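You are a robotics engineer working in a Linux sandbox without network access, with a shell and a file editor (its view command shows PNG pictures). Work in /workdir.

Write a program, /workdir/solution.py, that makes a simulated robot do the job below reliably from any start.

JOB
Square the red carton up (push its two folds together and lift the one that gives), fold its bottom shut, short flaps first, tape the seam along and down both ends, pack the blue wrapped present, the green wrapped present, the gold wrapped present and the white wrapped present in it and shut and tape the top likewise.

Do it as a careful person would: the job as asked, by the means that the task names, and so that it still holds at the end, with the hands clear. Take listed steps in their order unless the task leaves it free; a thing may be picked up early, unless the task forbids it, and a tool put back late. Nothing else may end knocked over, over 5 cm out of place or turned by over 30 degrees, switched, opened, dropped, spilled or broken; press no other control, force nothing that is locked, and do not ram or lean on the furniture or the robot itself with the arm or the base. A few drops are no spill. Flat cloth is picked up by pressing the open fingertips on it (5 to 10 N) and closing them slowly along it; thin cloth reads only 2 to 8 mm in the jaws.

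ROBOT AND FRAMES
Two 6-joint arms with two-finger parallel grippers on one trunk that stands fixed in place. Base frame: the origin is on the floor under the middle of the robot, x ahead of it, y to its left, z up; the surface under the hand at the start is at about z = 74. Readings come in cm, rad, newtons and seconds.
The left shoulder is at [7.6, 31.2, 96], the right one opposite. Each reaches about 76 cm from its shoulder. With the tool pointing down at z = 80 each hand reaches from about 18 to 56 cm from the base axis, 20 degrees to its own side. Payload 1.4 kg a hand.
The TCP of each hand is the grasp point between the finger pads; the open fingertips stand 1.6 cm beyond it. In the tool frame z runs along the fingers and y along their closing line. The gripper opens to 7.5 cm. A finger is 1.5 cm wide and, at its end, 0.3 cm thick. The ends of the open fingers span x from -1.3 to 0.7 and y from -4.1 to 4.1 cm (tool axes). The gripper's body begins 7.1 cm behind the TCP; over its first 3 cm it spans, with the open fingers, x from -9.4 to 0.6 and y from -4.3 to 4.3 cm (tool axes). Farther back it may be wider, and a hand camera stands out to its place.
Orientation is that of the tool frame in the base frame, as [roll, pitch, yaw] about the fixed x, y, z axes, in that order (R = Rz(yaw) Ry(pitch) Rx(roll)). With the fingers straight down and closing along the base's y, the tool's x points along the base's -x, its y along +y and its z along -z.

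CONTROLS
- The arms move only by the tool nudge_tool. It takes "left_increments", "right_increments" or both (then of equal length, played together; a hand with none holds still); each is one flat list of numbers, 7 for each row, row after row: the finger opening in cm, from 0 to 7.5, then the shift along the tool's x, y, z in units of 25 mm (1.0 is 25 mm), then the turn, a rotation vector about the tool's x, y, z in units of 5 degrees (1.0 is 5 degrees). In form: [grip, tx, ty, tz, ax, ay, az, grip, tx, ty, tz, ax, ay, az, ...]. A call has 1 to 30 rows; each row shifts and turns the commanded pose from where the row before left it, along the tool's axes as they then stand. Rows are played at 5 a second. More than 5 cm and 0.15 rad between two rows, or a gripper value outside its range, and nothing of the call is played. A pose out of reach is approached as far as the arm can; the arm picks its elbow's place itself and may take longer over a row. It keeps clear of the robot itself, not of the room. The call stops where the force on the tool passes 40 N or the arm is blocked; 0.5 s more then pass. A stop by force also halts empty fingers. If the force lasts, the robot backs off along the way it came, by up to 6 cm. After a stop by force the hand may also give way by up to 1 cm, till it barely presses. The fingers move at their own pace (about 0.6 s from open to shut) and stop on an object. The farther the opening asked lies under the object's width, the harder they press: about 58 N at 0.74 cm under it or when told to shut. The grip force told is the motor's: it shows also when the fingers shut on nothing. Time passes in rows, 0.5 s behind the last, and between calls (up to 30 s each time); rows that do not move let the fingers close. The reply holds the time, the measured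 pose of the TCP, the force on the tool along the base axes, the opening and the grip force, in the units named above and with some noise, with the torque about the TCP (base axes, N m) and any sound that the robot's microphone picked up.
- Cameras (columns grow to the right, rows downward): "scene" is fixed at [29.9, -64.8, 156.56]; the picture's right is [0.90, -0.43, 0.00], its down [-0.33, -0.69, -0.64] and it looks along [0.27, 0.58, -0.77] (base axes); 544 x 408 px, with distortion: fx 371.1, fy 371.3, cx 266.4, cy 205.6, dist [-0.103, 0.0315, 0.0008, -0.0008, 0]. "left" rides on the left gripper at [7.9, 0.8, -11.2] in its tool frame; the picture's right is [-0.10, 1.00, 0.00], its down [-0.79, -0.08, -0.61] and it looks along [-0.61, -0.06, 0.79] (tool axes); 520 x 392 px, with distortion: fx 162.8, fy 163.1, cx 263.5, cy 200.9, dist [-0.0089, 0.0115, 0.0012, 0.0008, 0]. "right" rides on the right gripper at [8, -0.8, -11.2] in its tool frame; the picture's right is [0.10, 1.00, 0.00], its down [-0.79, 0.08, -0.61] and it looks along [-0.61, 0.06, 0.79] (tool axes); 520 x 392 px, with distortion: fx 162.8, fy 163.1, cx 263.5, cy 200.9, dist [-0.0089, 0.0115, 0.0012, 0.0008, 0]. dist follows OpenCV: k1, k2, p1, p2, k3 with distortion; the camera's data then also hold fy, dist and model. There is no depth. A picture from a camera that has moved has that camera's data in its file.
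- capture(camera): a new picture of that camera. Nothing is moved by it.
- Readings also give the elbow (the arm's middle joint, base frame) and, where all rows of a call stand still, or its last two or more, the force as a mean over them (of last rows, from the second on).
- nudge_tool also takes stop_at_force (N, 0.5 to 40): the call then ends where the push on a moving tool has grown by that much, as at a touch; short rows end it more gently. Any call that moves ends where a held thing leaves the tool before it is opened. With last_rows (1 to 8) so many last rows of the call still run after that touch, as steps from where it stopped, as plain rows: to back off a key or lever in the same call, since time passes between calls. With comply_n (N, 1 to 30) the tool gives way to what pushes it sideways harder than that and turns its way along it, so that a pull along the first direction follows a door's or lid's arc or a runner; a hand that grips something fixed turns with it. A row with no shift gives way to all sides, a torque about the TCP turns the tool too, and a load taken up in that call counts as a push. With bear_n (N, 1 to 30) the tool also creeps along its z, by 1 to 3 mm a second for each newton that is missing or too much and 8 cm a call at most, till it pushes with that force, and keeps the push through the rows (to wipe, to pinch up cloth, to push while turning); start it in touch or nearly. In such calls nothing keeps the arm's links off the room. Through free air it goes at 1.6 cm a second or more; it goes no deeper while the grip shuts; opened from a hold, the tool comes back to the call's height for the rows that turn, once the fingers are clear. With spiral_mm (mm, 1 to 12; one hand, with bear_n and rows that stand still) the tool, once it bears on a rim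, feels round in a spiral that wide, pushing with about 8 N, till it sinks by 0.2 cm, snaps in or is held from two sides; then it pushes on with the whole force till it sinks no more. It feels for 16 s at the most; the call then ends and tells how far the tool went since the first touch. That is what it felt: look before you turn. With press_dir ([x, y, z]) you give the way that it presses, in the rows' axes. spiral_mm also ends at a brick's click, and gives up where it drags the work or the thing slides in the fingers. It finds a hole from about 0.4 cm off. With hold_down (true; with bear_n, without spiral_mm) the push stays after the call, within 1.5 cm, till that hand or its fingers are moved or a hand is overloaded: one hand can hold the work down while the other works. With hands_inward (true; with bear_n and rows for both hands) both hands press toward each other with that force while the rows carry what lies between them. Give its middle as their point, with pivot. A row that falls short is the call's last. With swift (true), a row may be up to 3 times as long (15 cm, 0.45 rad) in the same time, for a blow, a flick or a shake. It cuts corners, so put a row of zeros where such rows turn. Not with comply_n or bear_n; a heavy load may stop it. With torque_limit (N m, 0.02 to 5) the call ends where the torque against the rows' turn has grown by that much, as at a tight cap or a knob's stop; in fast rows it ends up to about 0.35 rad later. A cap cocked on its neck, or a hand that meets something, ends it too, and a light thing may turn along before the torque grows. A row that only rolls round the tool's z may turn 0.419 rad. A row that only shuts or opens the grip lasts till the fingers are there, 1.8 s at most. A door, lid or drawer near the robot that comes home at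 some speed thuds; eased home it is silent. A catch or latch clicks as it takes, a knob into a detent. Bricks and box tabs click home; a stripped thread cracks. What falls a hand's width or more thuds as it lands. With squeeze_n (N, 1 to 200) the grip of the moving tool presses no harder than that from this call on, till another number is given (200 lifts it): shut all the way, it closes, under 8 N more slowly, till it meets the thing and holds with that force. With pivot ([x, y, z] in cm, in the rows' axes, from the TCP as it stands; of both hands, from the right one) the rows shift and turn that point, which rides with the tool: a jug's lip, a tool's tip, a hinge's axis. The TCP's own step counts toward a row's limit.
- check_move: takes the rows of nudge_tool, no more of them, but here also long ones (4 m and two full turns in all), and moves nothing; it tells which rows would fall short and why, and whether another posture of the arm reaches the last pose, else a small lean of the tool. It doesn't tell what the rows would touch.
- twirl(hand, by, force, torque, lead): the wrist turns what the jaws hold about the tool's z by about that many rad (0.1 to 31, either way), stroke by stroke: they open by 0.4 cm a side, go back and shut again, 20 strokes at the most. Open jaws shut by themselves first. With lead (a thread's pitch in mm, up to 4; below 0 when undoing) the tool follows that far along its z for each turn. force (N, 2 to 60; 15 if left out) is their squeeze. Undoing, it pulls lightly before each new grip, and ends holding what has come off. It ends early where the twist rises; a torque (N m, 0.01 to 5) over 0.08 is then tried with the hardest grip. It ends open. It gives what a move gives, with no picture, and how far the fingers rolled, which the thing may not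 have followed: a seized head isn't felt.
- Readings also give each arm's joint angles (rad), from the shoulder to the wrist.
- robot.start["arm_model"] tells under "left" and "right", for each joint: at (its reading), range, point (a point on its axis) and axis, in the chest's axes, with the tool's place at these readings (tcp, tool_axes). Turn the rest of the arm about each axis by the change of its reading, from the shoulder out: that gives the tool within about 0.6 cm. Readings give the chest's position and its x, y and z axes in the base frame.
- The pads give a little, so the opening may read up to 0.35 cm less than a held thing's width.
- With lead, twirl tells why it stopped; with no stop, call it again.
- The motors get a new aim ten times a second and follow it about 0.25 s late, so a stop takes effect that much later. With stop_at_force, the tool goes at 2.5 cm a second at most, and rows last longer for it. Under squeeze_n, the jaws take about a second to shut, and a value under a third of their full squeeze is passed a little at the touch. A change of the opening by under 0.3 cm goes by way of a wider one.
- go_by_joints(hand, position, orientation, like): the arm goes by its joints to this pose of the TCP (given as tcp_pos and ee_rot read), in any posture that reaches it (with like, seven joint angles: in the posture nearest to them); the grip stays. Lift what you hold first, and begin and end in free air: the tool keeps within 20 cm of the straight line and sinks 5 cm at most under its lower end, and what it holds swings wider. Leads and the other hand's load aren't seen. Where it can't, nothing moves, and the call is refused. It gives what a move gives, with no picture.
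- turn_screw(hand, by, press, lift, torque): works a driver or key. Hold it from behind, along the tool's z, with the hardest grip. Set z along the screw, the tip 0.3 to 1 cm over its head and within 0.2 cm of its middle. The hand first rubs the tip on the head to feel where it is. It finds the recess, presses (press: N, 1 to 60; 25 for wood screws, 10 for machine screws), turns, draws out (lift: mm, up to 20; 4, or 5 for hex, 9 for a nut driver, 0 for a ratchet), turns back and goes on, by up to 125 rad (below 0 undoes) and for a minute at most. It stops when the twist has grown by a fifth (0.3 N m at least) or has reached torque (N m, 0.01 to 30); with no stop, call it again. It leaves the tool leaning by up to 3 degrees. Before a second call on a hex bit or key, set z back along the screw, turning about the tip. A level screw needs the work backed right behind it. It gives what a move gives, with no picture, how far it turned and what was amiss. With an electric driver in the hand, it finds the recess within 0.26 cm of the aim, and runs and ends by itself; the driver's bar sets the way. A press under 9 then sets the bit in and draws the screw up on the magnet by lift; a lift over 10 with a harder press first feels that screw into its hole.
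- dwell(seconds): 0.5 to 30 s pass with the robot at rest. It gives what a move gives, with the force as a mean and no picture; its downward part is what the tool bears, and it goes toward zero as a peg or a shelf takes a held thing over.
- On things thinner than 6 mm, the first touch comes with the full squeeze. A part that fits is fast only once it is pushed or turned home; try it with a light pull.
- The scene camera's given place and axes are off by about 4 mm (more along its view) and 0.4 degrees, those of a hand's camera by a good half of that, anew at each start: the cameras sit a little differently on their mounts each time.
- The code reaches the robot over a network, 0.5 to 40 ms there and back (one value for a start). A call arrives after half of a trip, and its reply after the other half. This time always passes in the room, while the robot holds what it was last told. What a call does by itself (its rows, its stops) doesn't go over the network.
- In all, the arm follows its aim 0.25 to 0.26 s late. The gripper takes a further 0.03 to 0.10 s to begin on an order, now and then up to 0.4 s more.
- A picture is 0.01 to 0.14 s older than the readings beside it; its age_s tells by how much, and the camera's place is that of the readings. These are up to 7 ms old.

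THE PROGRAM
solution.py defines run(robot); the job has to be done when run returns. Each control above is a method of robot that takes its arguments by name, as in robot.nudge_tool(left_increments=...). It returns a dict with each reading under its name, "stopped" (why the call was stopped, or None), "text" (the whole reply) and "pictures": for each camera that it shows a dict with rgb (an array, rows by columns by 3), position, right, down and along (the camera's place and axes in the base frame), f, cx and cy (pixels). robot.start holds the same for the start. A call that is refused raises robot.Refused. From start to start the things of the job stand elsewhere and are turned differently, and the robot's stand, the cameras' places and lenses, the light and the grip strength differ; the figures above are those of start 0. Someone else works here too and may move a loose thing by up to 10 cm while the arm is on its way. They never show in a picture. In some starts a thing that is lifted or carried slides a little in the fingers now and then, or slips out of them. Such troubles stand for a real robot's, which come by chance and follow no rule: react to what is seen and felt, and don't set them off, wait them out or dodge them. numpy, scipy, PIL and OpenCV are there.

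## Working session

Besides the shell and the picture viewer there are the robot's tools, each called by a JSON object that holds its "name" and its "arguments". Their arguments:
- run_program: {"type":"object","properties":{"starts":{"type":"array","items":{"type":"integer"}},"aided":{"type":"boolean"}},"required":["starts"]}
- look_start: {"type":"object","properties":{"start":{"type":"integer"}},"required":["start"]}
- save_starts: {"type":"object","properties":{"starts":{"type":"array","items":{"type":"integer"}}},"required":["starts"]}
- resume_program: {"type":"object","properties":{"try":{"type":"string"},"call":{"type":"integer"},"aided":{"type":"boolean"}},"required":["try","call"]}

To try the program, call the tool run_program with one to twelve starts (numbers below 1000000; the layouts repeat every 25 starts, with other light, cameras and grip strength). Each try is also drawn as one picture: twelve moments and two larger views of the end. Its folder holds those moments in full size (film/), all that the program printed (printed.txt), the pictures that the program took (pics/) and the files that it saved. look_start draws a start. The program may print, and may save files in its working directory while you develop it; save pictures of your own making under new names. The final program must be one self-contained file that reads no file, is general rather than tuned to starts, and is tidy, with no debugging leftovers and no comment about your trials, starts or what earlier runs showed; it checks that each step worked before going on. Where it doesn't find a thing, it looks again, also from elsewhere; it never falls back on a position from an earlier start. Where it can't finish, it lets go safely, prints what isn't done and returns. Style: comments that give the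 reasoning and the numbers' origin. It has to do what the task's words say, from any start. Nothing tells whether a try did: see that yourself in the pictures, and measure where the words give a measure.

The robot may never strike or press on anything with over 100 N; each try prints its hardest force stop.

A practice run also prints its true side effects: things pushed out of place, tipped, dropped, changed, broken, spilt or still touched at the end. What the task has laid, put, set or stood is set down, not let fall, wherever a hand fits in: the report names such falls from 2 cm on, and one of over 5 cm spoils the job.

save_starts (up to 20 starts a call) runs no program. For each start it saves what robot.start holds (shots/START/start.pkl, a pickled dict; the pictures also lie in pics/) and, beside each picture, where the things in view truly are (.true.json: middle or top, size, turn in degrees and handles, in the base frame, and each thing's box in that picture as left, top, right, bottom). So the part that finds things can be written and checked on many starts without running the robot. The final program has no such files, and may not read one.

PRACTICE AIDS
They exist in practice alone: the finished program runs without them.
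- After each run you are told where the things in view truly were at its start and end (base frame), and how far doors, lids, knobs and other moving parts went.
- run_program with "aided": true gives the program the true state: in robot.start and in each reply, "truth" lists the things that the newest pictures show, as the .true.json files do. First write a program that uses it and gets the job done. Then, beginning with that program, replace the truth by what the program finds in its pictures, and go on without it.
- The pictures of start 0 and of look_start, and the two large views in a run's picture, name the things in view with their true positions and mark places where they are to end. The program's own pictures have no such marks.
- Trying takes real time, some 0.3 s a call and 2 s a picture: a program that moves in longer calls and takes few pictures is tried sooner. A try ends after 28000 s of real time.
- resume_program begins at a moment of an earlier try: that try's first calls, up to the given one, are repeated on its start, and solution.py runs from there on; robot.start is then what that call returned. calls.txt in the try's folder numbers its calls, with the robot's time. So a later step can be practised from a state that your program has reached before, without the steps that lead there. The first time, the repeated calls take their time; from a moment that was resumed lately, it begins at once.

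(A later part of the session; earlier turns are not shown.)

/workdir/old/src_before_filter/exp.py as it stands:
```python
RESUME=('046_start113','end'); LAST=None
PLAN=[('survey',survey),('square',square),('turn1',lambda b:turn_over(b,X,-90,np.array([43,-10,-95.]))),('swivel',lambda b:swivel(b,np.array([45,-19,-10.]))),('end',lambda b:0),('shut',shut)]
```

```bash
cd /workdir; cat src/d_job.py src/dev.py src/exp.py
```

```text
# ---------------------------------------------------------------- what is known of the table

class Errors:
    """How far the cameras, and with them the hands, are off their readings: a Kalman filter over all looks.

    For each arm: the joints' zeros, their play, the camera's shift on its mount and the shift of the arm's base.
    For the fixed camera: its shift and turn, and what a single picture errs. Play and the like are new at each look.
    """
    HAND = np.r_[1, 1, 1, 2.5, 2.5, 2.5, .2, .2, .2, .5, .5, .5, [.25] * 3, [.3] * 3]
    DOUBT = np.r_[HAND, HAND, [.4] * 6, [.15] * 6]
    FIRST = dict(left=0, right=18, scene=36)

    def __init__(self):
        self.mean, self.covariance = np.zeros(len(self.DOUBT)), np.diag(self.DOUBT ** 2)

    def begin(self, view):
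        """Sets a new picture's error as far as it is known."""
        first, own = self.FIRST[view.arm.name if view.arm else 'scene'], [np.eye(6)] * 2
        if view.arm:
            p, R, points, axes = forward(view.arm.side, inverse(view.arm.side, *view.arm.reading())[0])
            own = [np.vstack([np.radians(np.cross(axes, p - points)).T, axes.T])] * 2 + [np.eye(6, 3) @ R, np.eye(6, 3)]
        view.depends = np.zeros((6, len(self.mean)))
        view.depends[:, first:first + sum(part.shape[1] for part in own)] = np.hstack(own)
        new = np.arange(6, 12) + first
        self.mean[new] = self.covariance[new] = self.covariance[:, new] = 0
        self.covariance[new, new] = self.DOUBT[new] ** 2
        view.error = view.depends @ self.mean

    def of(self, views):
        depends = np.vstack([view.depends for view in views])
        return depends @ self.mean, depends @ self.covariance @ depends.T

    def learn(self, views, errors, arms):
        """Takes on what a fit has found."""
        mean, covariance = self.of(views)
        gain = self.covariance @ np.vstack([view.depends for view in views]).T @ np.linalg.inv(covariance)
        self.mean = self.mean + gain @ (errors[0] - mean)
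        self.covariance = self.covariance - gain @ (covariance - errors[1]) @ gain.T
        for view in views:
            view.error = view.depends @ self.mean
        for arm in arms:
            own = self.mean[self.FIRST[arm.name]:]
            arm.correct(np.radians(own[:6] + own[6:12]), own[15:18])


class Job(Bot):
    """The robot and what its pictures have shown of the things."""

    def __init__(self, robot):
        super().__init__(robot)
        self.carton, self.errors = None, Errors()
        self.places = {}                  # x, y and yaw of the presents, the gun and the leaflet
        self.front = self.side = None     # x of the table's front edge and y of its left one
        self.work = None                  # x, y and yaw of the carton while it is folded, taped and packed
        self.home = None                  # where the gun belongs

    def spot(self, pose, height=0):
        return X * col(pose[0]) + Y * col(pose[1]) + Z * (self.table + height)

    def expect(self, carton):
        self.carton, self.things['carton'] = carton, [carton.bounds()]

    def note(self, name, pose):
        """Notes where a thing lies, and the boxes that cover it."""
        foot, axes = self.spot(pose), rot(Z, pose[2])
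        if name == 'leaflet':
            lean, face = np.degrees(np.arctan2(LEAFLET[0] / 2, LEAFLET[2])), LEAFLET * [.5, 0, 1]
            boxes = [Box(foot + axes @ (face / 2 + 3 * X), axes @ rot(Y, lean), [6 * cos(lean), LEAFLET[1], norm(face) + 2])]
        elif name == 'gun':
            up = GUN_HALF * Z
            parts = [(X + up, 0, 2 * HANDLE), (ROLL + up, 0, [10, 10, 5.8]), (ROLL + up, 45, [10, 10, 5.8]),
                     (mix(ROLL, ROLLER, .7) + up, azimuth(ROLLER - ROLL), [10, 3, 5.8])]
            boxes = [Box(foot + axes @ middle, axes @ rot(Z, yaw), size) for middle, yaw, size in parts]
        else:
            size = PRESENTS[name][0]
            boxes = [Box(foot + size[2] / 2 * Z, axes, size)]
        self.places[name], self.things[name] = np.array(pose), boxes

    def view(self, arm=None):
        """A picture from a hand's camera, or else the fixed one, without the parts that the robot hides."""
        name = arm.name if arm else 'scene'
        reply = self.robot.capture(camera=name)
        self.state = {**self.state, **reply}
        view = View(reply['pictures'][name], arm.reading()[0] if arm else None)
        if arm:
            p, R = arm.reading()
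            half = arm.gap() / 2
            for s in (1, -1):
                finger = [(x, s * (half + y), z) for z, xs, ys in ((1.6, (-1.3, .7), (0, .35)), (-7.1, (-9.4, .7), (0, 2.9)))
                          for x in xs for y in ys]
                view.hide(p + finger @ R.T, 3)
            view.hide(p + grid((-9.4, .8), (-4.8, 4.8), (-7, -10.3)) @ R.T, 3)
            view.hide(p + np.vstack([grid((-4.4, -.3), (-4, 4), (-9, -15.5))]) @ R.T, 3)
            view.cover(p + arm.held[:, :3] @ R.T, arm.held[:, 3] + 1.2)
            view.arm = arm
        self.errors.begin(view)
        for other in (self.left, self.right):
            centres, radii = other.balls(inverse(other.side, *other.pose())[0], other.gap())
            if other is not arm:
                view.cover(centres, radii + 1.5)
        return view

    def hide_things(self, view, ignore=()):
        for name in self.places:
            if name != 'leaflet' and name not in ignore:
                for box in self.things.get(name, ()):
                    view.hide(box.corners(), 4)

    def match(self, views, guesses, doubt):
        """Fits the carton to pictures, from each guess and then from farther off, as it may have been moved."""
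        borders = [view.border(view.carton_mask()) for view in views]
        best = (-1,)
        for stray in (0, 0, 3, 3, 6, 6, 6, 9, 9, 9, 9, 9):
            for guess in guesses:
                start = guess.numbers + stray * np.r_[self.random.normal(0, [.7, .7, 2]), np.zeros(9)]
                numbers, share, errors = fit(lambda n: carton_solid(n, guess.stance, self.table), start, doubt,
                                             views, borders, self.errors.of(views), reach=14 if best[0] < 0 else 30)
                if share > best[0]:
                    best = share, Carton(numbers, guess.stance, self.table), errors
            if best[0] > .72:
                break
            doubt = np.maximum(doubt, np.r_[5, 5, 15, np.zeros(9)])
        return best

    def look(self, *arms, shift=2., rack=3., guesses=()):
        """Finds the carton anew, and with it how far these hands are from their readings. Returns the views."""
        views = [self.view(arm) for arm in (None, *arms)]
        for view in views:
            self.hide_things(view)
        ajar = (self.carton.upper > 0) & (self.carton.upper < 90)
        doubt = np.r_[shift, shift, 3 * shift, rack, 8 * ajar, np.zeros(4)]
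        share, carton, errors = self.match(views, [self.carton, *guesses], doubt)
        if share < .5:
            raise Trouble('the carton is not as expected')
        self.expect(carton)
        self.errors.learn(views, errors, (self.left, self.right))
        return views

    def overlook(self, *arms):
        """Takes these hands, or both, out of the way, to where their cameras see the whole table."""
        places = {self.right: ([32, -38, 106], aim(8, 64)), self.left: ([32, 14, 106], aim(-18, 64))}
        for arm in arms or sorted(places, key=lambda arm: -arm.p[2]):
            self.travel(arm, np.array(places[arm][0], float), places[arm][1], 0)

    def park(self, arm):
        """Takes a hand to its own side, so that the other has the whole table."""
        self.travel(arm, np.array([27., arm.side * 42, 104]), aim(20 * arm.side, 64), 0)

    def hover(self, arm, x):
        """Takes the fingertips to x, pointing down as steeply as the arm can, for a look at what lies below."""
        dips = grid(range(66, 25, -5))
        heading = .7 * arm.bearing(x)
        dip = self.choose(arm, dips, lambda dip: [(x, aim(heading, dip))], 0, cost=-dips[:, 0] / 40)[0]
        self.travel(arm, x, aim(heading, dip), 0)

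    def until_still(self, name='carton'):
        """Repeats an approach that ends with a look, till the thing lies where the hand was aimed. Someone may move it."""
        for _ in range(4):
            before = self.carton.numbers[:3] if name == 'carton' else self.places[name]
            yield
            change = (self.carton.numbers[:3] if name == 'carton' else self.places[name]) - before
            if norm(change[:2]) < 2.5 and abs(wrap(change[2], 180)) < 10:
                return
        raise Trouble('the %s does not lie still' % name)

    def find(self, name, views, near=None):
        """Looks for a present or the gun, all over the table or near a place. Tells whether it was found."""
        gun = name == 'gun'
        yaws = np.arange(-90, 90, 9) if gun else np.arange(0, 180, 20)
        if near is None:
            poses = grid(np.arange(self.front + 2, 76, 1 + gun), np.arange(-80, -10, 2) if gun else np.arange(-30, 42), yaws)
        else:
            poses = grid(np.arange(-13, 14) + near[0], np.arange(-13, 14) + near[1], yaws)
        for view in views:
            for box in self.things['carton'] + self.things['leaflet']:
                view.hide(box.corners())
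        found = [locate([view], gun_marks() if gun else present_marks(name), poses, self.table) for view in views]
        pose, score = max(found, key=lambda one: one[1])
        if score > (.5 if gun else .22):
            self.note(name, pose)
        return score > (.5 if gun else .22)

    def spy(self, name, arm):
        """Finds a present or the gun anew, from where the hand is, or else from other places."""
        if self.find(name, [self.view(arm)], self.places[name]):
            return
        last = self.places[name]
        for x, y in ((last[0] - 8, last[1]), (34, last[1] + 12), (34, last[1] - 12), (48, last[1] / 2)):
            self.hover(arm, np.array([min(x, 50), y, self.table + 28]))
            if self.find(name, [self.view(arm), self.view()]):
                return
        raise Trouble('the %s is not to be found' % name)


def flat_carton(job, views):
    """Finds the flat carton. Its slits, 16 cm from one fold and 22 from the other, tell which way round it lies."""
    guesses = []
    for view in views[1:]:
        red = view.on_level(np.argwhere(view.carton_mask())[:, ::-1], job.table + 1)
        if len(red) > 500:
            middle, (a, b), yaw = cv2.minAreaRect(red[:, :2].astype(np.float32))
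            guesses.append(Carton([*middle, wrap(yaw + 90 * (b > a) + 90, 180) - 90, 2] + [0] * 8, ON_LONG_WALL, job.table))
    doubt = np.r_[5, 5, 20, np.zeros(9)]
    share, carton, errors = job.match(views, guesses, doubt) if guesses else (0, None, None)
    if share < .6:
        raise Trouble('the flat carton is not to be seen')

    def slit(along):
        spots = grid(along + np.arange(-1.4, 1.5, .2), np.r_[-12:-5.5:.5, 6:12.5:.5], [0]) @ rot(Z, carton.yaw).T
        depth = 0
        for view, error in zip(views, errors[0].reshape(-1, 6)):
            pixels = view.project(job.spot(carton.numbers, 1.2) + spots, error)
            light = view.read(view.light * view.open, pixels).reshape(15, -1)
            depth += ((1 - light.min(0) / (np.median(light, 0) + 1)) * light.all(0)).sum()
        return depth

    if slit(LONG - SHORT) > slit(SHORT - LONG):
        _, carton, errors = job.match(views, [carton.changed(carton.numbers[:3] + [0, 0, 180])], doubt)
    job.expect(carton)
    job.errors.learn(views, errors, (job.left, job.right))


def survey(job):
    """Finds the carton, the presents, the gun, the leaflet and the table's edges."""
    left, right = job.left, job.right
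    job.things = {'unseen': [Box([50, -20, job.table], np.eye(3), [60, 140, 24])]}
    job.overlook()
    views = [job.view(arm) for arm in (None, left, right)]
    flat_carton(job, views)
    job.note('leaflet', locate(views, leaflet_marks(), grid(range(50, 96), range(-54, 10, 3), range(-36, 37, 3)), job.table)[0])
    for view in views:
        view.hide(job.carton.bounds().corners(), 3)
    x, y = job.carton.centre[:2]
    job.front = x - 6 - table_edge(views[1:], grid([x - 6], np.arange(-30, 36) + y, [job.table]), -X)
    # Closer looks, and from other places as long as something is missing.
    missing, seen = ['gun', *PRESENTS], {left: [views[1]], right: [views[2]]}
    for x, aside in ((41, 0), (50, 12), (30, 10), (48, -6), (40, 20), (30, -8)):
        for arm, y, names in ((right, -50 - aside / 2, ['gun']), (left, 4 + aside, list(PRESENTS))):
            if set(names) & set(missing):
                job.hover(arm, np.array([x, y, job.table + 26]))
                seen[arm].append(job.look(arm, shift=.2, rack=0)[1])
                missing = [name for name in missing if name not in names or not job.find(name, seen[arm])]
    if missing:
        raise Trouble('not found: ' + ', '.join(missing))
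    del job.things['unseen']
    for view in seen[left]:
        job.hide_things(view)
    side = max(job.places[name][1] for name in PRESENTS)
    job.side = side = side + table_edge(seen[left], grid(np.arange(4, 48) + job.front, [side], [job.table]), Y)
    # Beside the table stands a sideboard, a hand's width higher and with tall things on it; to the right is a wall.
    job.things['room'] = [Box([70, side + 23, job.table], np.eye(3), [60, 40, 18]),
                          Box([75, side + 37, job.table], np.eye(3), [50, 40, 64]),
                          Box([50, side - 125, job.table], np.eye(3), [140, 40, 200])]
    # Here both arms reach all round the carton, and the gun gets behind it, with room to spare.
    job.work, job.home = np.array([max(41.5, job.front + 10), np.clip(side - 32, -16, -13), -35]), job.places['gun']


# ---- development only
import pickle, os, copy, glob, time
np.set_printoptions(precision=2, suppress=True, linewidth=170)
LOG=open('log.txt','w') if __name__!='offline' else None
def log(*a): print(*a,file=LOG,flush=True)
def f1(v,d=1): return ','.join('%.*f'%(d,x) for x in v)
QUIET=[True]
def freeze(b):
    return copy.deepcopy(dict(job={k:v for k,v in b.__dict__.items() if k not in('robot','state','left','right')},arms={a.name:{k:v for k,v in a.__dict__.items() if k!='bot'} for a in (b.left,b.right)}))
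def plain(x):
    if isinstance(x,(Box,Carton,Errors)): return {'__c':type(x).__name__,**x.__dict__}
    if isinstance(x,dict): return {k:plain(v) for k,v in x.items()}
    if isinstance(x,list): return [plain(v) for v in x]
    return x
def fancy(x):
    if isinstance(x,dict) and '__c' in x: o=object.__new__(globals()[x['__c']]); o.__dict__.update({k:v for k,v in x.items() if k!='__c'}); return o
    if isinstance(x,dict): return {k:fancy(v) for k,v in x.items()}
    if isinstance(x,list): return [fancy(v) for v in x]
    return x
def thaw(b,d):
    d=fancy(d); b.__dict__.update(d['job'])
    for a in (b.left,b.right): a.__dict__.update(d['arms'][a.name])
class Tap:
    def __init__(s,r): s.r=r; s.start=r.start; s.Refused=r.Refused; s.n=0; s.rec=[]; s.bot=None; s.last=r.start; s.marks={}; s.T={}
    def __getattr__(s,k):
        def call(**kw):
            before=plain(freeze(s.bot)) if k=='capture' else None
            r=getattr(s.r,k)(**kw); s.n+=1; s.last={**s.last,**r}; b=s.bot
            s.rec.append({**{k:v for k,v in s.last.items() if k!='pictures'},'what':k,'kw':kw if k=='capture' else None,'n':s.n,'job':before})
            extra=[l[:110] for l in r['text'].split('\n') if l and not l.startswith(('time_s','left_','right_','chest','taken','stops so')) and 'allow a turn' not in l]
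            if extra: log('   !!',s.n,extra)
            if k=='nudge_tool' and not QUIET[0]:
                b.state=r
                log(s.n,' | '.join('%s %s e %s F %s g%.1f'%(a.name[0],f1(a.point()),f1(a.point()-a.aimed()),f1(a.pushing(),0),a.gap()) for a in (b.left,b.right) if a.name+'_increments' in kw),state(b))
            return r
        return call
    def dump(s): pickle.dump(s.rec,open('rec.pkl','wb')); pickle.dump(s.marks,open('marks.pkl','wb'))
def parts(b): return {t['name'][4:].replace('carton ',''):t for t in b.robot.last.get('truth',[]) if 'red carton' in t['name']}
def true_centre(b):
    T=parts(b)
    for p,q in (('carton','back wall'),('left wall','right wall'),('left wall','back wall')):
        if p in T and q in T and (q!='back wall' or p=='carton'): return (np.array(T[p]['centre'])+T[q]['centre'])/2
def state(b):
    T=parts(b); c=T.get('carton'); C=true_centre(b)
    if not T: return ''
    return 'T %s/%s r%s %s'%(f1(C) if C is not None else '-','%.0f'%c['yaw'] if c else '-','%.0f'%T['left wall']['now'] if 'left wall' in T else '-',' '.join('%s%.0f'%(''.join(w[0] for w in k.split()[:2]),t['now']) for k,t in sorted(T.items()) if 'flap' in k and abs(t['now'])>2.5))
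def note(b,*a): log(b.robot.n,*a,state(b))
def truth(b,name): return [t for t in b.robot.last.get('truth',[]) if t['name']==name]
def shot(b,c): return b.robot.capture(camera=c)['pictures'][c]
def _wrap():
    m,ch,nt=Job.match,Bot.choose,Job.note
    def match(s,views,guesses,doubt):
        t=time.process_time(); r=m(s,views,guesses,doubt); c=r[1]
        log(s.robot.n,'see %s/%.0f r%.0f f%s q%.2f'%(f1(c.centre),c.yaw,c.rack,f1(c.upper,0),r[0]),*['%s %s'%(v.arm.name[0],f1(e)) for v,e in zip(views,r[2][0].reshape(-1,6)) if v.arm],state(s),'%.0fs'%(time.process_time()-t) if time.process_time()-t>2 else ''); return r
    def choose(s,arm,options,poses,gap,ignore=(),cost=0,room=2.):
        sc=s.rate(arm,poses(*options.T),gap,ignore,room); k=np.argmax(sc-cost); log('   pick',sys._getframe(1+(os.getcwd()=='/tmp/dry')).f_code.co_name,arm.name,'%.2f'%sc[k],options[k]); return ch(s,arm,options,poses,gap,ignore,cost,room)
    Job.match,Bot.choose=match,choose
import sys
_wrap()
def run(robot):
    tap=Tap(robot); b=Job(tap); tap.bot=b; first=0
    if os.getcwd()=='/tmp/dry': robot.setup(b)
    elif RESUME:
        first=RESUME[1]; tap.n,d,_=pickle.load(open(glob.glob('/workdir/runs/%s*/marks.pkl'%RESUME[0])[0],'rb'))[first]; thaw(b,d)
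    names=[n for n,_ in PLAN]; first=getattr(robot,'first',first) if os.getcwd()=='/tmp/dry' else first
    try:
        for name,step in PLAN[names.index(first) if first else 0:]:
            tap.marks[name]=(tap.n,plain(freeze(b)),{k:v for k,v in b.state.items() if k!='pictures'}); log('==',name,tap.n,'t%.0f'%b.state['time_s']); step(b)
            if name==LAST: break
        else: name=None
        name=(names+['end'])[names.index(name)+1] if name else 'end'
        tap.marks[name]=(tap.n,plain(freeze(b)),{k:v for k,v in b.state.items() if k!='pictures'}); log('==',name,tap.n,'t%.0f'%b.state['time_s'])
    except Trouble as e:
        log('TROUBLE',e); shot(b,'scene')
        if os.getcwd()=='/tmp/dry': raise
    finally: b.robot.dump()
def gun_truth(b): return ' '.join('T %s/%.0f t%s'%(f1(t['handles'][0]),t['yaw'],t['tilt']) for t in truth(b,'blue tape gun'))
def present_truth(b,n): return ' '.join('T %s/%.0f t%s'%(f1(t['centre']),t['yaw'],t['tilt']) for t in truth(b,'wrapped present') if t['size'][0]==PRESENTS[n][0][0])
def roller_truth(b):
    T=truth(b,'blue tape gun'); C=true_centre(b)
    if not T or C is None: return ''
    F=rot(Z,b.carton.yaw); return 'T h%.1f c%.1f C %s'%(((T[0]['handles'][0]-C)@F)[1],((T[0]['centre']-C)@F)[1],f1((C-b.carton.centre)@F))
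RESUME=('056_start101','pack'); LAST=None
def turn2(b):
    turn_over(b,Y,0,np.r_[b.work[:2]+[-.5,2],-10]); turn_over(b,Y,90,np.r_[b.work[:2]+[-.5,2],-10])
def turn3(b):
    turn_over(b,Y,90,np.r_[b.work[:2]+[0,1],-5],2); n=b.carton.numbers; b.expect(b.carton.changed(upper=[0]*4,lower=[90]*4,stance=STANDING))
PLAN=[('survey',survey),('clear',clear_table),('square',square),('turn1',lambda b:turn_over(b,X,-90,np.r_[b.work[:2]+[-1.5,2],-98])),('swivel',lambda b:swivel(b,b.work)),('shut',shut),
 ('gun',turn_gun),('tape',tape),('turn2',turn2),('turn3',turn3),('pack',pack_all),('swivel2',lambda b:swivel(b,b.work)),('shut2',shut),('tape2',tape),('back',return_gun)]
```

```bash
cd /workdir; cat src/e_square.py
```

```text
# ---------------------------------------------------------------- squaring up
FOLD = LONG + SHORT                       # from the middle of the flat carton to a fold
FLAT = np.array([FOLD + .2, WALLS[0] + FLAP])
SPRING = 42                               # the tube springs back by this much, once it was held bent for 10 s


def footprint_room(job, poses, half, ignore=()):
    """How far a rectangle on the table, at each of these poses, keeps from the things."""
    rim = np.vstack([grid(np.linspace(-1, 1, 13), (-1, 1), [0]), grid((-1, 1), np.linspace(-1, 1, 9), [0])]) * [*half, 0]
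    turns, middles = rot(Z, poses[:, 2]), job.spot(poses.T, 2)[:, None]
    room = np.full(len(poses), 20.)
    for box in job.boxes(('carton', *ignore)):
        inside = abs((box.centre - middles) @ turns)[:, 0, :2] - half
        room = np.minimum(room, np.minimum(box.distance(middles + rim @ np.swapaxes(turns, 1, 2)).min(1), inside.max(1) + 20 * (inside.max(1) > 0)))
    return room


def at_fold(job, arm, pose, along, lean, angles):
    """A hand's fingertips at its fold, as the right fold rises about the crease 16 cm from it.

    The fingers slope by 40 degrees: upright ones would load the wrist too much at the 13 N that start the creases.
    """
    e, t = az(pose[2]), az(pose[2] + 90)
    R = frame(arm.side * e * np.tan(np.radians(40)) - Z + t * col(lean), -t)
    middle = job.spot(pose, BOARD) + t * col(along)
    if arm is job.left:
        return [(middle - (FOLD + .25 + 1.2) * e, R)]
    return [(middle + (LONG - SHORT) * e + (2 * SHORT + .5 + 1.2 * (a == 0)) * (e * cos(a) + Z * sin(a)), R) for a in angles]


FOLD_HOLDS = grid((-3.5, -2, 0, 2, 3.5), (.15, .35))
FOLD_COST = .03 * abs(FOLD_HOLDS[:, 0] + 1) + .5 * FOLD_HOLDS[:, 1]


def squaring_score(job, poses):
    """How well the flat carton could be squared at each of these poses."""
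    score = np.minimum(footprint_room(job, poses, FLAT) + .6, (poses[:, 0] - 9 - job.front) / 2)
    alive = score > 0
    for arm in (job.left, job.right):
        ways = at_fold(job, arm, poses[alive].T[..., None], *FOLD_HOLDS.T, (0, 60, 130))
        rating = job.rate(arm, [(x + Z * .6, R) for x, R in ways], .4, ('carton', 'arm'), .6)
        score[alive] = np.minimum(score[alive], (rating - FOLD_COST + FOLD_COST.min()).max(1))
    # The squared tube is then clamped from both sides, which suits the arms best straight ahead of them.
    tube = job.spot(poses.T) - SHORT * az(poses[:, 2])
    return score - (np.maximum(abs(tube[:, :2] - [42, -10]) - [5, 6], 0) / 10).sum(1) - np.maximum(abs(wrap(poses[:, 2] + 92)) - 12, 0) / 25


def drag_way(job):
    """Poses by which the flat carton gets to a good place for squaring, clear of the things."""
    now = job.carton.numbers[:3]
    axes = [np.arange(-12, 13) * 1.5, np.arange(-16, 17) * 1.5, wrap(-90 - now[2]) // 12 * 6 + np.arange(-20, 21) * 6]
    poses, shape = now + grid(*axes), [len(axis) for axis in axes]
    room = np.minimum(footprint_room(job, poses, FLAT), poses[:, 0] - 6 - job.front)
    toll = (1 + 4 * np.maximum(2 - room, 0) ** 2).reshape(shape)
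    cost = np.where((poses == now).all(1), 0, np.inf).reshape(shape)
    steps = generate_binary_structure(3, 3)
    for _ in range(60):
        for around, length in ((generate_binary_structure(3, 1), 1), (generate_binary_structure(3, 2), 1.4), (steps, 1.7)):
            cost = np.minimum(cost, minimum_filter(cost, footprint=around, mode='nearest') + length * toll)
    good = np.nonzero((room > 0) & (abs(wrap(poses[:, 2] + 90)) < 32))[0]
    merit = squaring_score(job, poses[good]) - .006 * cost.ravel()[good]
    way = [np.array(np.unravel_index(good[merit.argmax()], shape))]
    while cost[tuple(way[0])] > 0:
        moves = grid(*[(-1, 0, 1)] * 3).astype(int)
        near = np.clip(way[0] + moves, 0, np.array(shape) - 1)
        way.insert(0, near[np.argmin(cost[tuple(near.T)] + np.where(moves.any(1), .99 * norm(moves), 1e9) * toll[tuple(way[0])])])
    return poses[np.ravel_multi_index(np.array(way).T, shape)]


def drag(job, way):
    """Drags the flat carton under two fingertips. Only steep ones grip it better than the table does."""
    spots = grid(np.linspace(-16, 16, 9), (-10, -5, 0, 5, 10))
    options = np.array([(*spot, heading, dip) for spot in spots for heading in (-30, 0, 30) for dip in (62, 70, 80)])

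    def track(arm, u, v, heading, dip):
        points = [job.spot(pose, 1.1) + az(pose[2]) * col(u) + az(pose[2] + 90) * col(v) for pose in way]
        return [(x, aim(arm.bearing(x) + heading, dip)) for x in points]

    merits = []
    for arm in (job.left, job.right):
        poses = track(arm, *options.T)
        rating = job.rate(arm, [(x + Z, R) for x, R in poses[::3] + poses[-1:]], 0, ('carton', 'arm'), 1)
        merits.append((np.minimum(rating, .5) + options[:, 3] / 60 - abs(options[:, 2]) / 600).reshape(len(spots), -1))
    # The farther apart, the better they turn it; the left one has to stay left of the other, and the middle between.
    ends = [np.array([x for x, _ in track(job.left, *spots.T, 0, 90)])[k] for k in (0, -1)]
    apart = np.minimum(*[norm(x[:, None] - x) * ((x[:, None] - x)[..., 1] > 8) for x in ends])
    pairs = np.minimum(merits[0].max(1)[:, None], merits[1].max(1)) + np.minimum(apart, 28) / 25 - norm(spots[:, None] + spots) / 60
    for best in np.argsort(-pairs.ravel()):
        tracks = {arm: track(arm, *options.reshape(len(spots), -1, 4)[k, merit[k].argmax()])
                  for arm, merit, k in zip((job.left, job.right), merits, np.unravel_index(best, pairs.shape))}
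        if job.apart(*tracks.values(), 0) > 4:
            break
    for arm, poses in tracks.items():
        job.travel(arm, poses[0][0] + 4 * Z, poses[0][1], 0)
    job.move({arm: [Aim(*poses[0], force=-Z), Aim(force=-3.5 * Z)] for arm, poses in tracks.items()}, 1)
    # The soft arms would trail by over 1 cm, so they lead with the table's friction.
    job.move({arm: [Aim(x, R, force=1.5 * (x - before) / max(norm(x - before), .7) - 3.5 * Z)
                    for (before, _), (x, R) in zip(poses, poses[1:])] for arm, poses in tracks.items()}, .8)
    job.move({arm: [Aim(arm.point()), Aim(arm.point() + 12 * Z, aim(arm.bearing(arm.p), 52))] for arm in tracks}, 2)
    job.expect(job.carton.changed(way[-1]))
    job.look(job.left, job.right, shift=4, rack=0)


def lay_out(job):
    """Drags the flat carton to where both hands get at its folds, unless it lies well."""
    for _ in range(8):
        now = squaring_score(job, job.carton.numbers[None, :3])[0]
        if now > .6:
            return
        way = drag_way(job)
        if squaring_score(job, way[-1:])[0] < now + .25:
            return
        drag(job, way[:9])


def raise_fold(job):
    """Pushes the folds together and lifts the right one, till the tube stands square."""
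    left, right = job.left, job.right
    holds, gaps = {}, {left: 0, right: .75}          # the right fold nests in the slot between the fingertips
    for _ in job.until_still():
        lay_out(job)
        for arm in gaps:
            holds[arm] = job.choose(arm, FOLD_HOLDS, lambda *hold: [(x + .6 * Z, R) for x, R in at_fold(
                job, arm, job.carton.numbers, *hold, (0, 60, 130))], .4, ('carton', 'arm'), FOLD_COST, .6)
            x, R = at_fold(job, arm, job.carton.numbers, *holds[arm], [0])[0]
            job.travel(arm, x + 8 * Z, R, gaps[arm])
        job.look(left, right, shift=.5, rack=0)
    e = az(job.carton.yaw)
    starts = {arm: at_fold(job, arm, job.carton.numbers, *holds[arm], [0])[0] for arm in gaps}
    job.move({arm: [Aim(x + 1.5 * Z, R)] for arm, (x, R) in starts.items()}, 1.5)
    job.move({arm: [Aim(x, force=-2 * Z)] for arm, (x, R) in starts.items()}, .6)
    job.move({arm: [Aim(arm.point() + 1.2 * arm.side * e, force=arm.side * e - Z)] for arm in gaps}, .2)

    def push(force, x, step=1.):
        if not job.move({left: [Aim(force=force * e - 3 * Z)], right: [Aim(x, force=-force * e)]}, step):
            raise Trouble('the folds do not give')

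    job.move({left: [Aim(force=7 * e - 3 * Z)], right: [Aim(force=-7 * e - Z)]}, .5)
    fold = right.point()
    hinge = fold - (2 * SHORT + .4) * e
    for force in range(7, 23, 3):
        push(force, fold + 2.5 * Z, .5)
        if (fold - right.point()) @ e > 2.2:
            raise Trouble('the fingers slipped off the fold')
        if (right.point() - fold)[2] > 1.9:
            break

    def arc(angle, out=0.):
        return hinge + (2 * SHORT + out) * (e * cos(angle) + Z * sin(angle))

    for angle, force in ((20, 9), (30, 6), (45, 4), (60, 3), (70, 3)):
        push(force, arc(angle, .3))
        if norm(right.point() - hinge) < 2 * SHORT - 2.5:
            raise Trouble('the fingers slipped off the fold')
    # The jaws now straddle the rising corner and press it down, which pins the tube while the left hand leaves.
    inward = right.R[:, 2]
    right.move(arc(75) + inward, grip=3, force=3 * inward, step=.4)
    right.move(arc(88) + inward, force=-2 * e - 5 * Z, step=1)
    job.move({left: [Aim(left.aimed() - 2 * e + 6 * Z), Aim(left.aimed() - 10 * e + 16 * Z)]}, 2)
    job.expect(job.carton.changed([*(hinge - LONG * e)[:2], job.carton.yaw], 90))


def corner(job, angle, depth):
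    """Fingertips astride the lying tube's upper right corner, with its right wall at this angle to the table."""
    carton, e = job.carton, az(job.carton.yaw)
    hinge = carton.centre + (LONG - SHORT * cos(carton.rack)) * e - SHORT * sin(carton.rack) * Z
    R = frame(-e * np.tan(np.radians(40)) - Z + .15 * az(carton.yaw + 90), -az(carton.yaw + 90))
    return hinge + 2 * SHORT * (e * cos(angle) + Z * sin(angle)) + depth * R[:, 2], R


def bend(job, last):
    """Bends the tube to this angle, holds it so, and lets go."""
    arm = job.right
    for _ in range(3):
        carton, e = job.carton, az(job.carton.yaw)
        sense = np.sign(last - carton.rack)
        # A push along the wall pins the tube to the table; should it slide all the same, the picture tells.
        job.move({arm: [Aim(*corner(job, angle, 1), force=2.5 * sense * (Z * cos(angle) - e * sin(angle)) - 7 * (e * cos(angle) + Z * sin(angle)))
                        for angle in np.linspace(carton.rack, last, 5)[1:]]}, 1)
        job.expect(carton.changed(carton.numbers[:3] + SHORT * (cos(last) - cos(carton.rack)) * e, last))
        job.look(job.left, rack=6)
        if sense * (last - job.carton.rack) < 4:
            break
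    job.wait(10)
    carton = job.carton
    rest = carton.rack - sense * SPRING
    job.move({arm: [corner(job, angle, depth) for angle, depth in (
        (mix(carton.rack, rest, .35), .5), (mix(carton.rack, rest, .7), .5), (rest, .5), (rest - 8 * sense, -1), (rest - 12 * sense, -4), (rest - 12 * sense, -9))]}, 1)
    job.expect(carton.changed(carton.numbers[:3] + SHORT * (cos(rest) - cos(carton.rack)) * e, rest))


def square(job):
    """Opens the flat carton to a tube, and bends that past square so that it springs back to square."""
    arm, flat = job.right, job.carton.changed(rack=2)
    if job.carton.rack < 20:
        raise_fold(job)
        flat = job.carton.changed(job.carton.numbers[:3] + SHORT * az(job.carton.yaw), 2)
    else:
        for _ in job.until_still():
            job.travel(arm, *corner(job, job.carton.rack, -6), 3)
            job.look(arm, shift=.7)
        arm.move(*corner(job, job.carton.rack, -1), step=1)
        arm.move(*corner(job, job.carton.rack, 1), force=-4 * Z, step=.5)
    bend(job, 90 + SPRING if job.carton.rack <= 90 else 90 - SPRING + 8)
    job.overlook()
    job.look(job.left, arm, rack=15, guesses=[job.carton.changed(rack=50), flat])
    if abs(job.carton.rack - 90) > 9:
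        raise Trouble('the carton did not stay square')


# ---------------------------------------------------------------- turning and swivelling

def turn_over(job, axis, angle, goal, raised=0):
    """Clamps the carton between the open fingertips of both hands and turns it a quarter about one of its own axes."""
    hands, gap, force = (job.left, job.right), 6, 8
    half = (LONG if axis is X else SHORT) + BOARD

    def stage(t):
        """The carton on its way. It is lifted by just 2 cm, so that it could not fall far."""
        u = np.clip((t - .12) / .76, 0, 1)
        now = job.carton.numbers[:3]
        return job.carton.changed(mix(now, goal, u), stance=rot(axis, angle * u) @ job.carton.stance), u, min(2, 17 * t, 17 - 17 * t)

    def clamp(arm, t, bearing, first, last, face, back=0):
        carton, u, lift = stage(t)
        leftwards = rot(Z, carton.yaw) @ axis
        leftwards = leftwards * np.sign(leftwards[1])
        # The fingers lean off the clamp's axis in a direction that turns with the carton.
        swing = bearing + angle * u * (rot(Z, carton.yaw) @ axis @ leftwards)
        lean, slope = rot(leftwards, swing) @ np.cross(leftwards, Z), mix(first, last, u)
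        z = -arm.side * leftwards * col(cos(slope)) + lean * col(sin(slope))
        middle = carton.centre + lift * Z + rot(rot(Z, carton.yaw) @ axis, angle * (u - 1)) @ Z * raised
        return middle + arm.side * leftwards * (half + .3 + back), frame(z, lean * col(face)), -arm.side * leftwards

    ways, options = {}, grid(range(-90, 200, 10), range(6, 37, 6), range(6, 37, 6), (1, -1))
    for _ in job.until_still():
        for arm in hands:
            ways[arm] = job.choose(arm, options, lambda *way: [clamp(arm, t, *way, back) for t, back in (
                (0, 3), (0, 0), (.12, 0), (.3, 0), (.5, 0), (.7, 0), (.88, 0), (1, 0), (1, 3))], gap, ('carton', 'arm'), (options[:, 1:3] > 30).sum(1) / 5, 1.5)
            job.travel(arm, *clamp(arm, 0, *ways[arm], 4)[:2], gap)
        job.look(*hands, shift=.7)

    def go(stages, step):
        aims = {arm: [] for arm in hands}
        for arm in hands:
            for t, back, push in stages:
                x, R, inward = clamp(arm, t, *ways[arm], back)
                aims[arm].append(Aim(x - .3 * Z * (t == 1), R, gap, push * inward))
        if not job.move(aims, step):
            raise Trouble('the hands were stopped while turning the carton')

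    go([(0, 2, 0)], 1.5)
    go([(0, 0, 0), (0, 0, 2), (0, 0, force)], .5)
    go([(t, 0, force) for t in np.linspace(.12, .88, 11)], 1.3)
    go([(1, 0, force), (1, 0, 0), (1, 1.5, 0), (1, 4, 0)], .7)
    before = job.carton
    job.expect(stage(1)[0])
    job.look(*hands, guesses=[before])
    if not np.allclose(job.carton.stance, rot(axis, angle) @ before.stance):
        raise Trouble('the carton did not turn')


def swivel(job, goal, *senses):
    """Pinches a standing long flap and slides the carton to the goal, in the given sense or the one that suits the arm."""
    arm = job.right

    def pinch(t, along, lean, face, side, sense, above=0):
        start = job.carton.numbers[:3]
        yaw = start[2] + t * sense * ((goal[2] - start[2]) * sense % 180)
        z = -Z * col(cos(lean)) - az(yaw) * col(sin(lean))
        point = job.spot(mix(start, goal, t), job.carton.rim[2] - job.table + FLAP - 2.2 + above)
        return point + az(yaw) * col(along) + (SHORT + BOARD / 2) * az(yaw + 90 * side), frame(z, np.cross(az(yaw + 90 * face), z))

    options = grid((-6, -3, 0, 3, 6), range(-60, 61, 10), (1, -1), (1, -1), senses or (1, -1))
    job.overlook(job.left)
    for _ in job.until_still():
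        hold = job.choose(arm, options, lambda *hold: [pinch(t, *hold, above) for t, above in (
            (0, 6), (0, 0), (.25, 0), (.5, 0), (.75, 0), (1, 0), (1, 6))], 5, ('carton',), abs(options) @ [.02, .002, 0, 0, 0] + (goal[2] - job.carton.yaw) * options[:, 4] % 180 / 900)
        job.travel(arm, *pinch(0, *hold, 6), 5)
        job.look(arm, shift=.7)
    arm.move(*pinch(0, *hold, 3))
    arm.move(*pinch(0, *hold), step=1)
    arm.move(grip=0)
    job.move({arm: [pinch(t, *hold) for t in np.linspace(.1, 1, 10)]}, 1.5)
    arm.move(grip=4)
    arm.move(*pinch(1, *hold, 7), step=1.5)
    job.expect(job.carton.changed(goal))
    job.look(arm)
```

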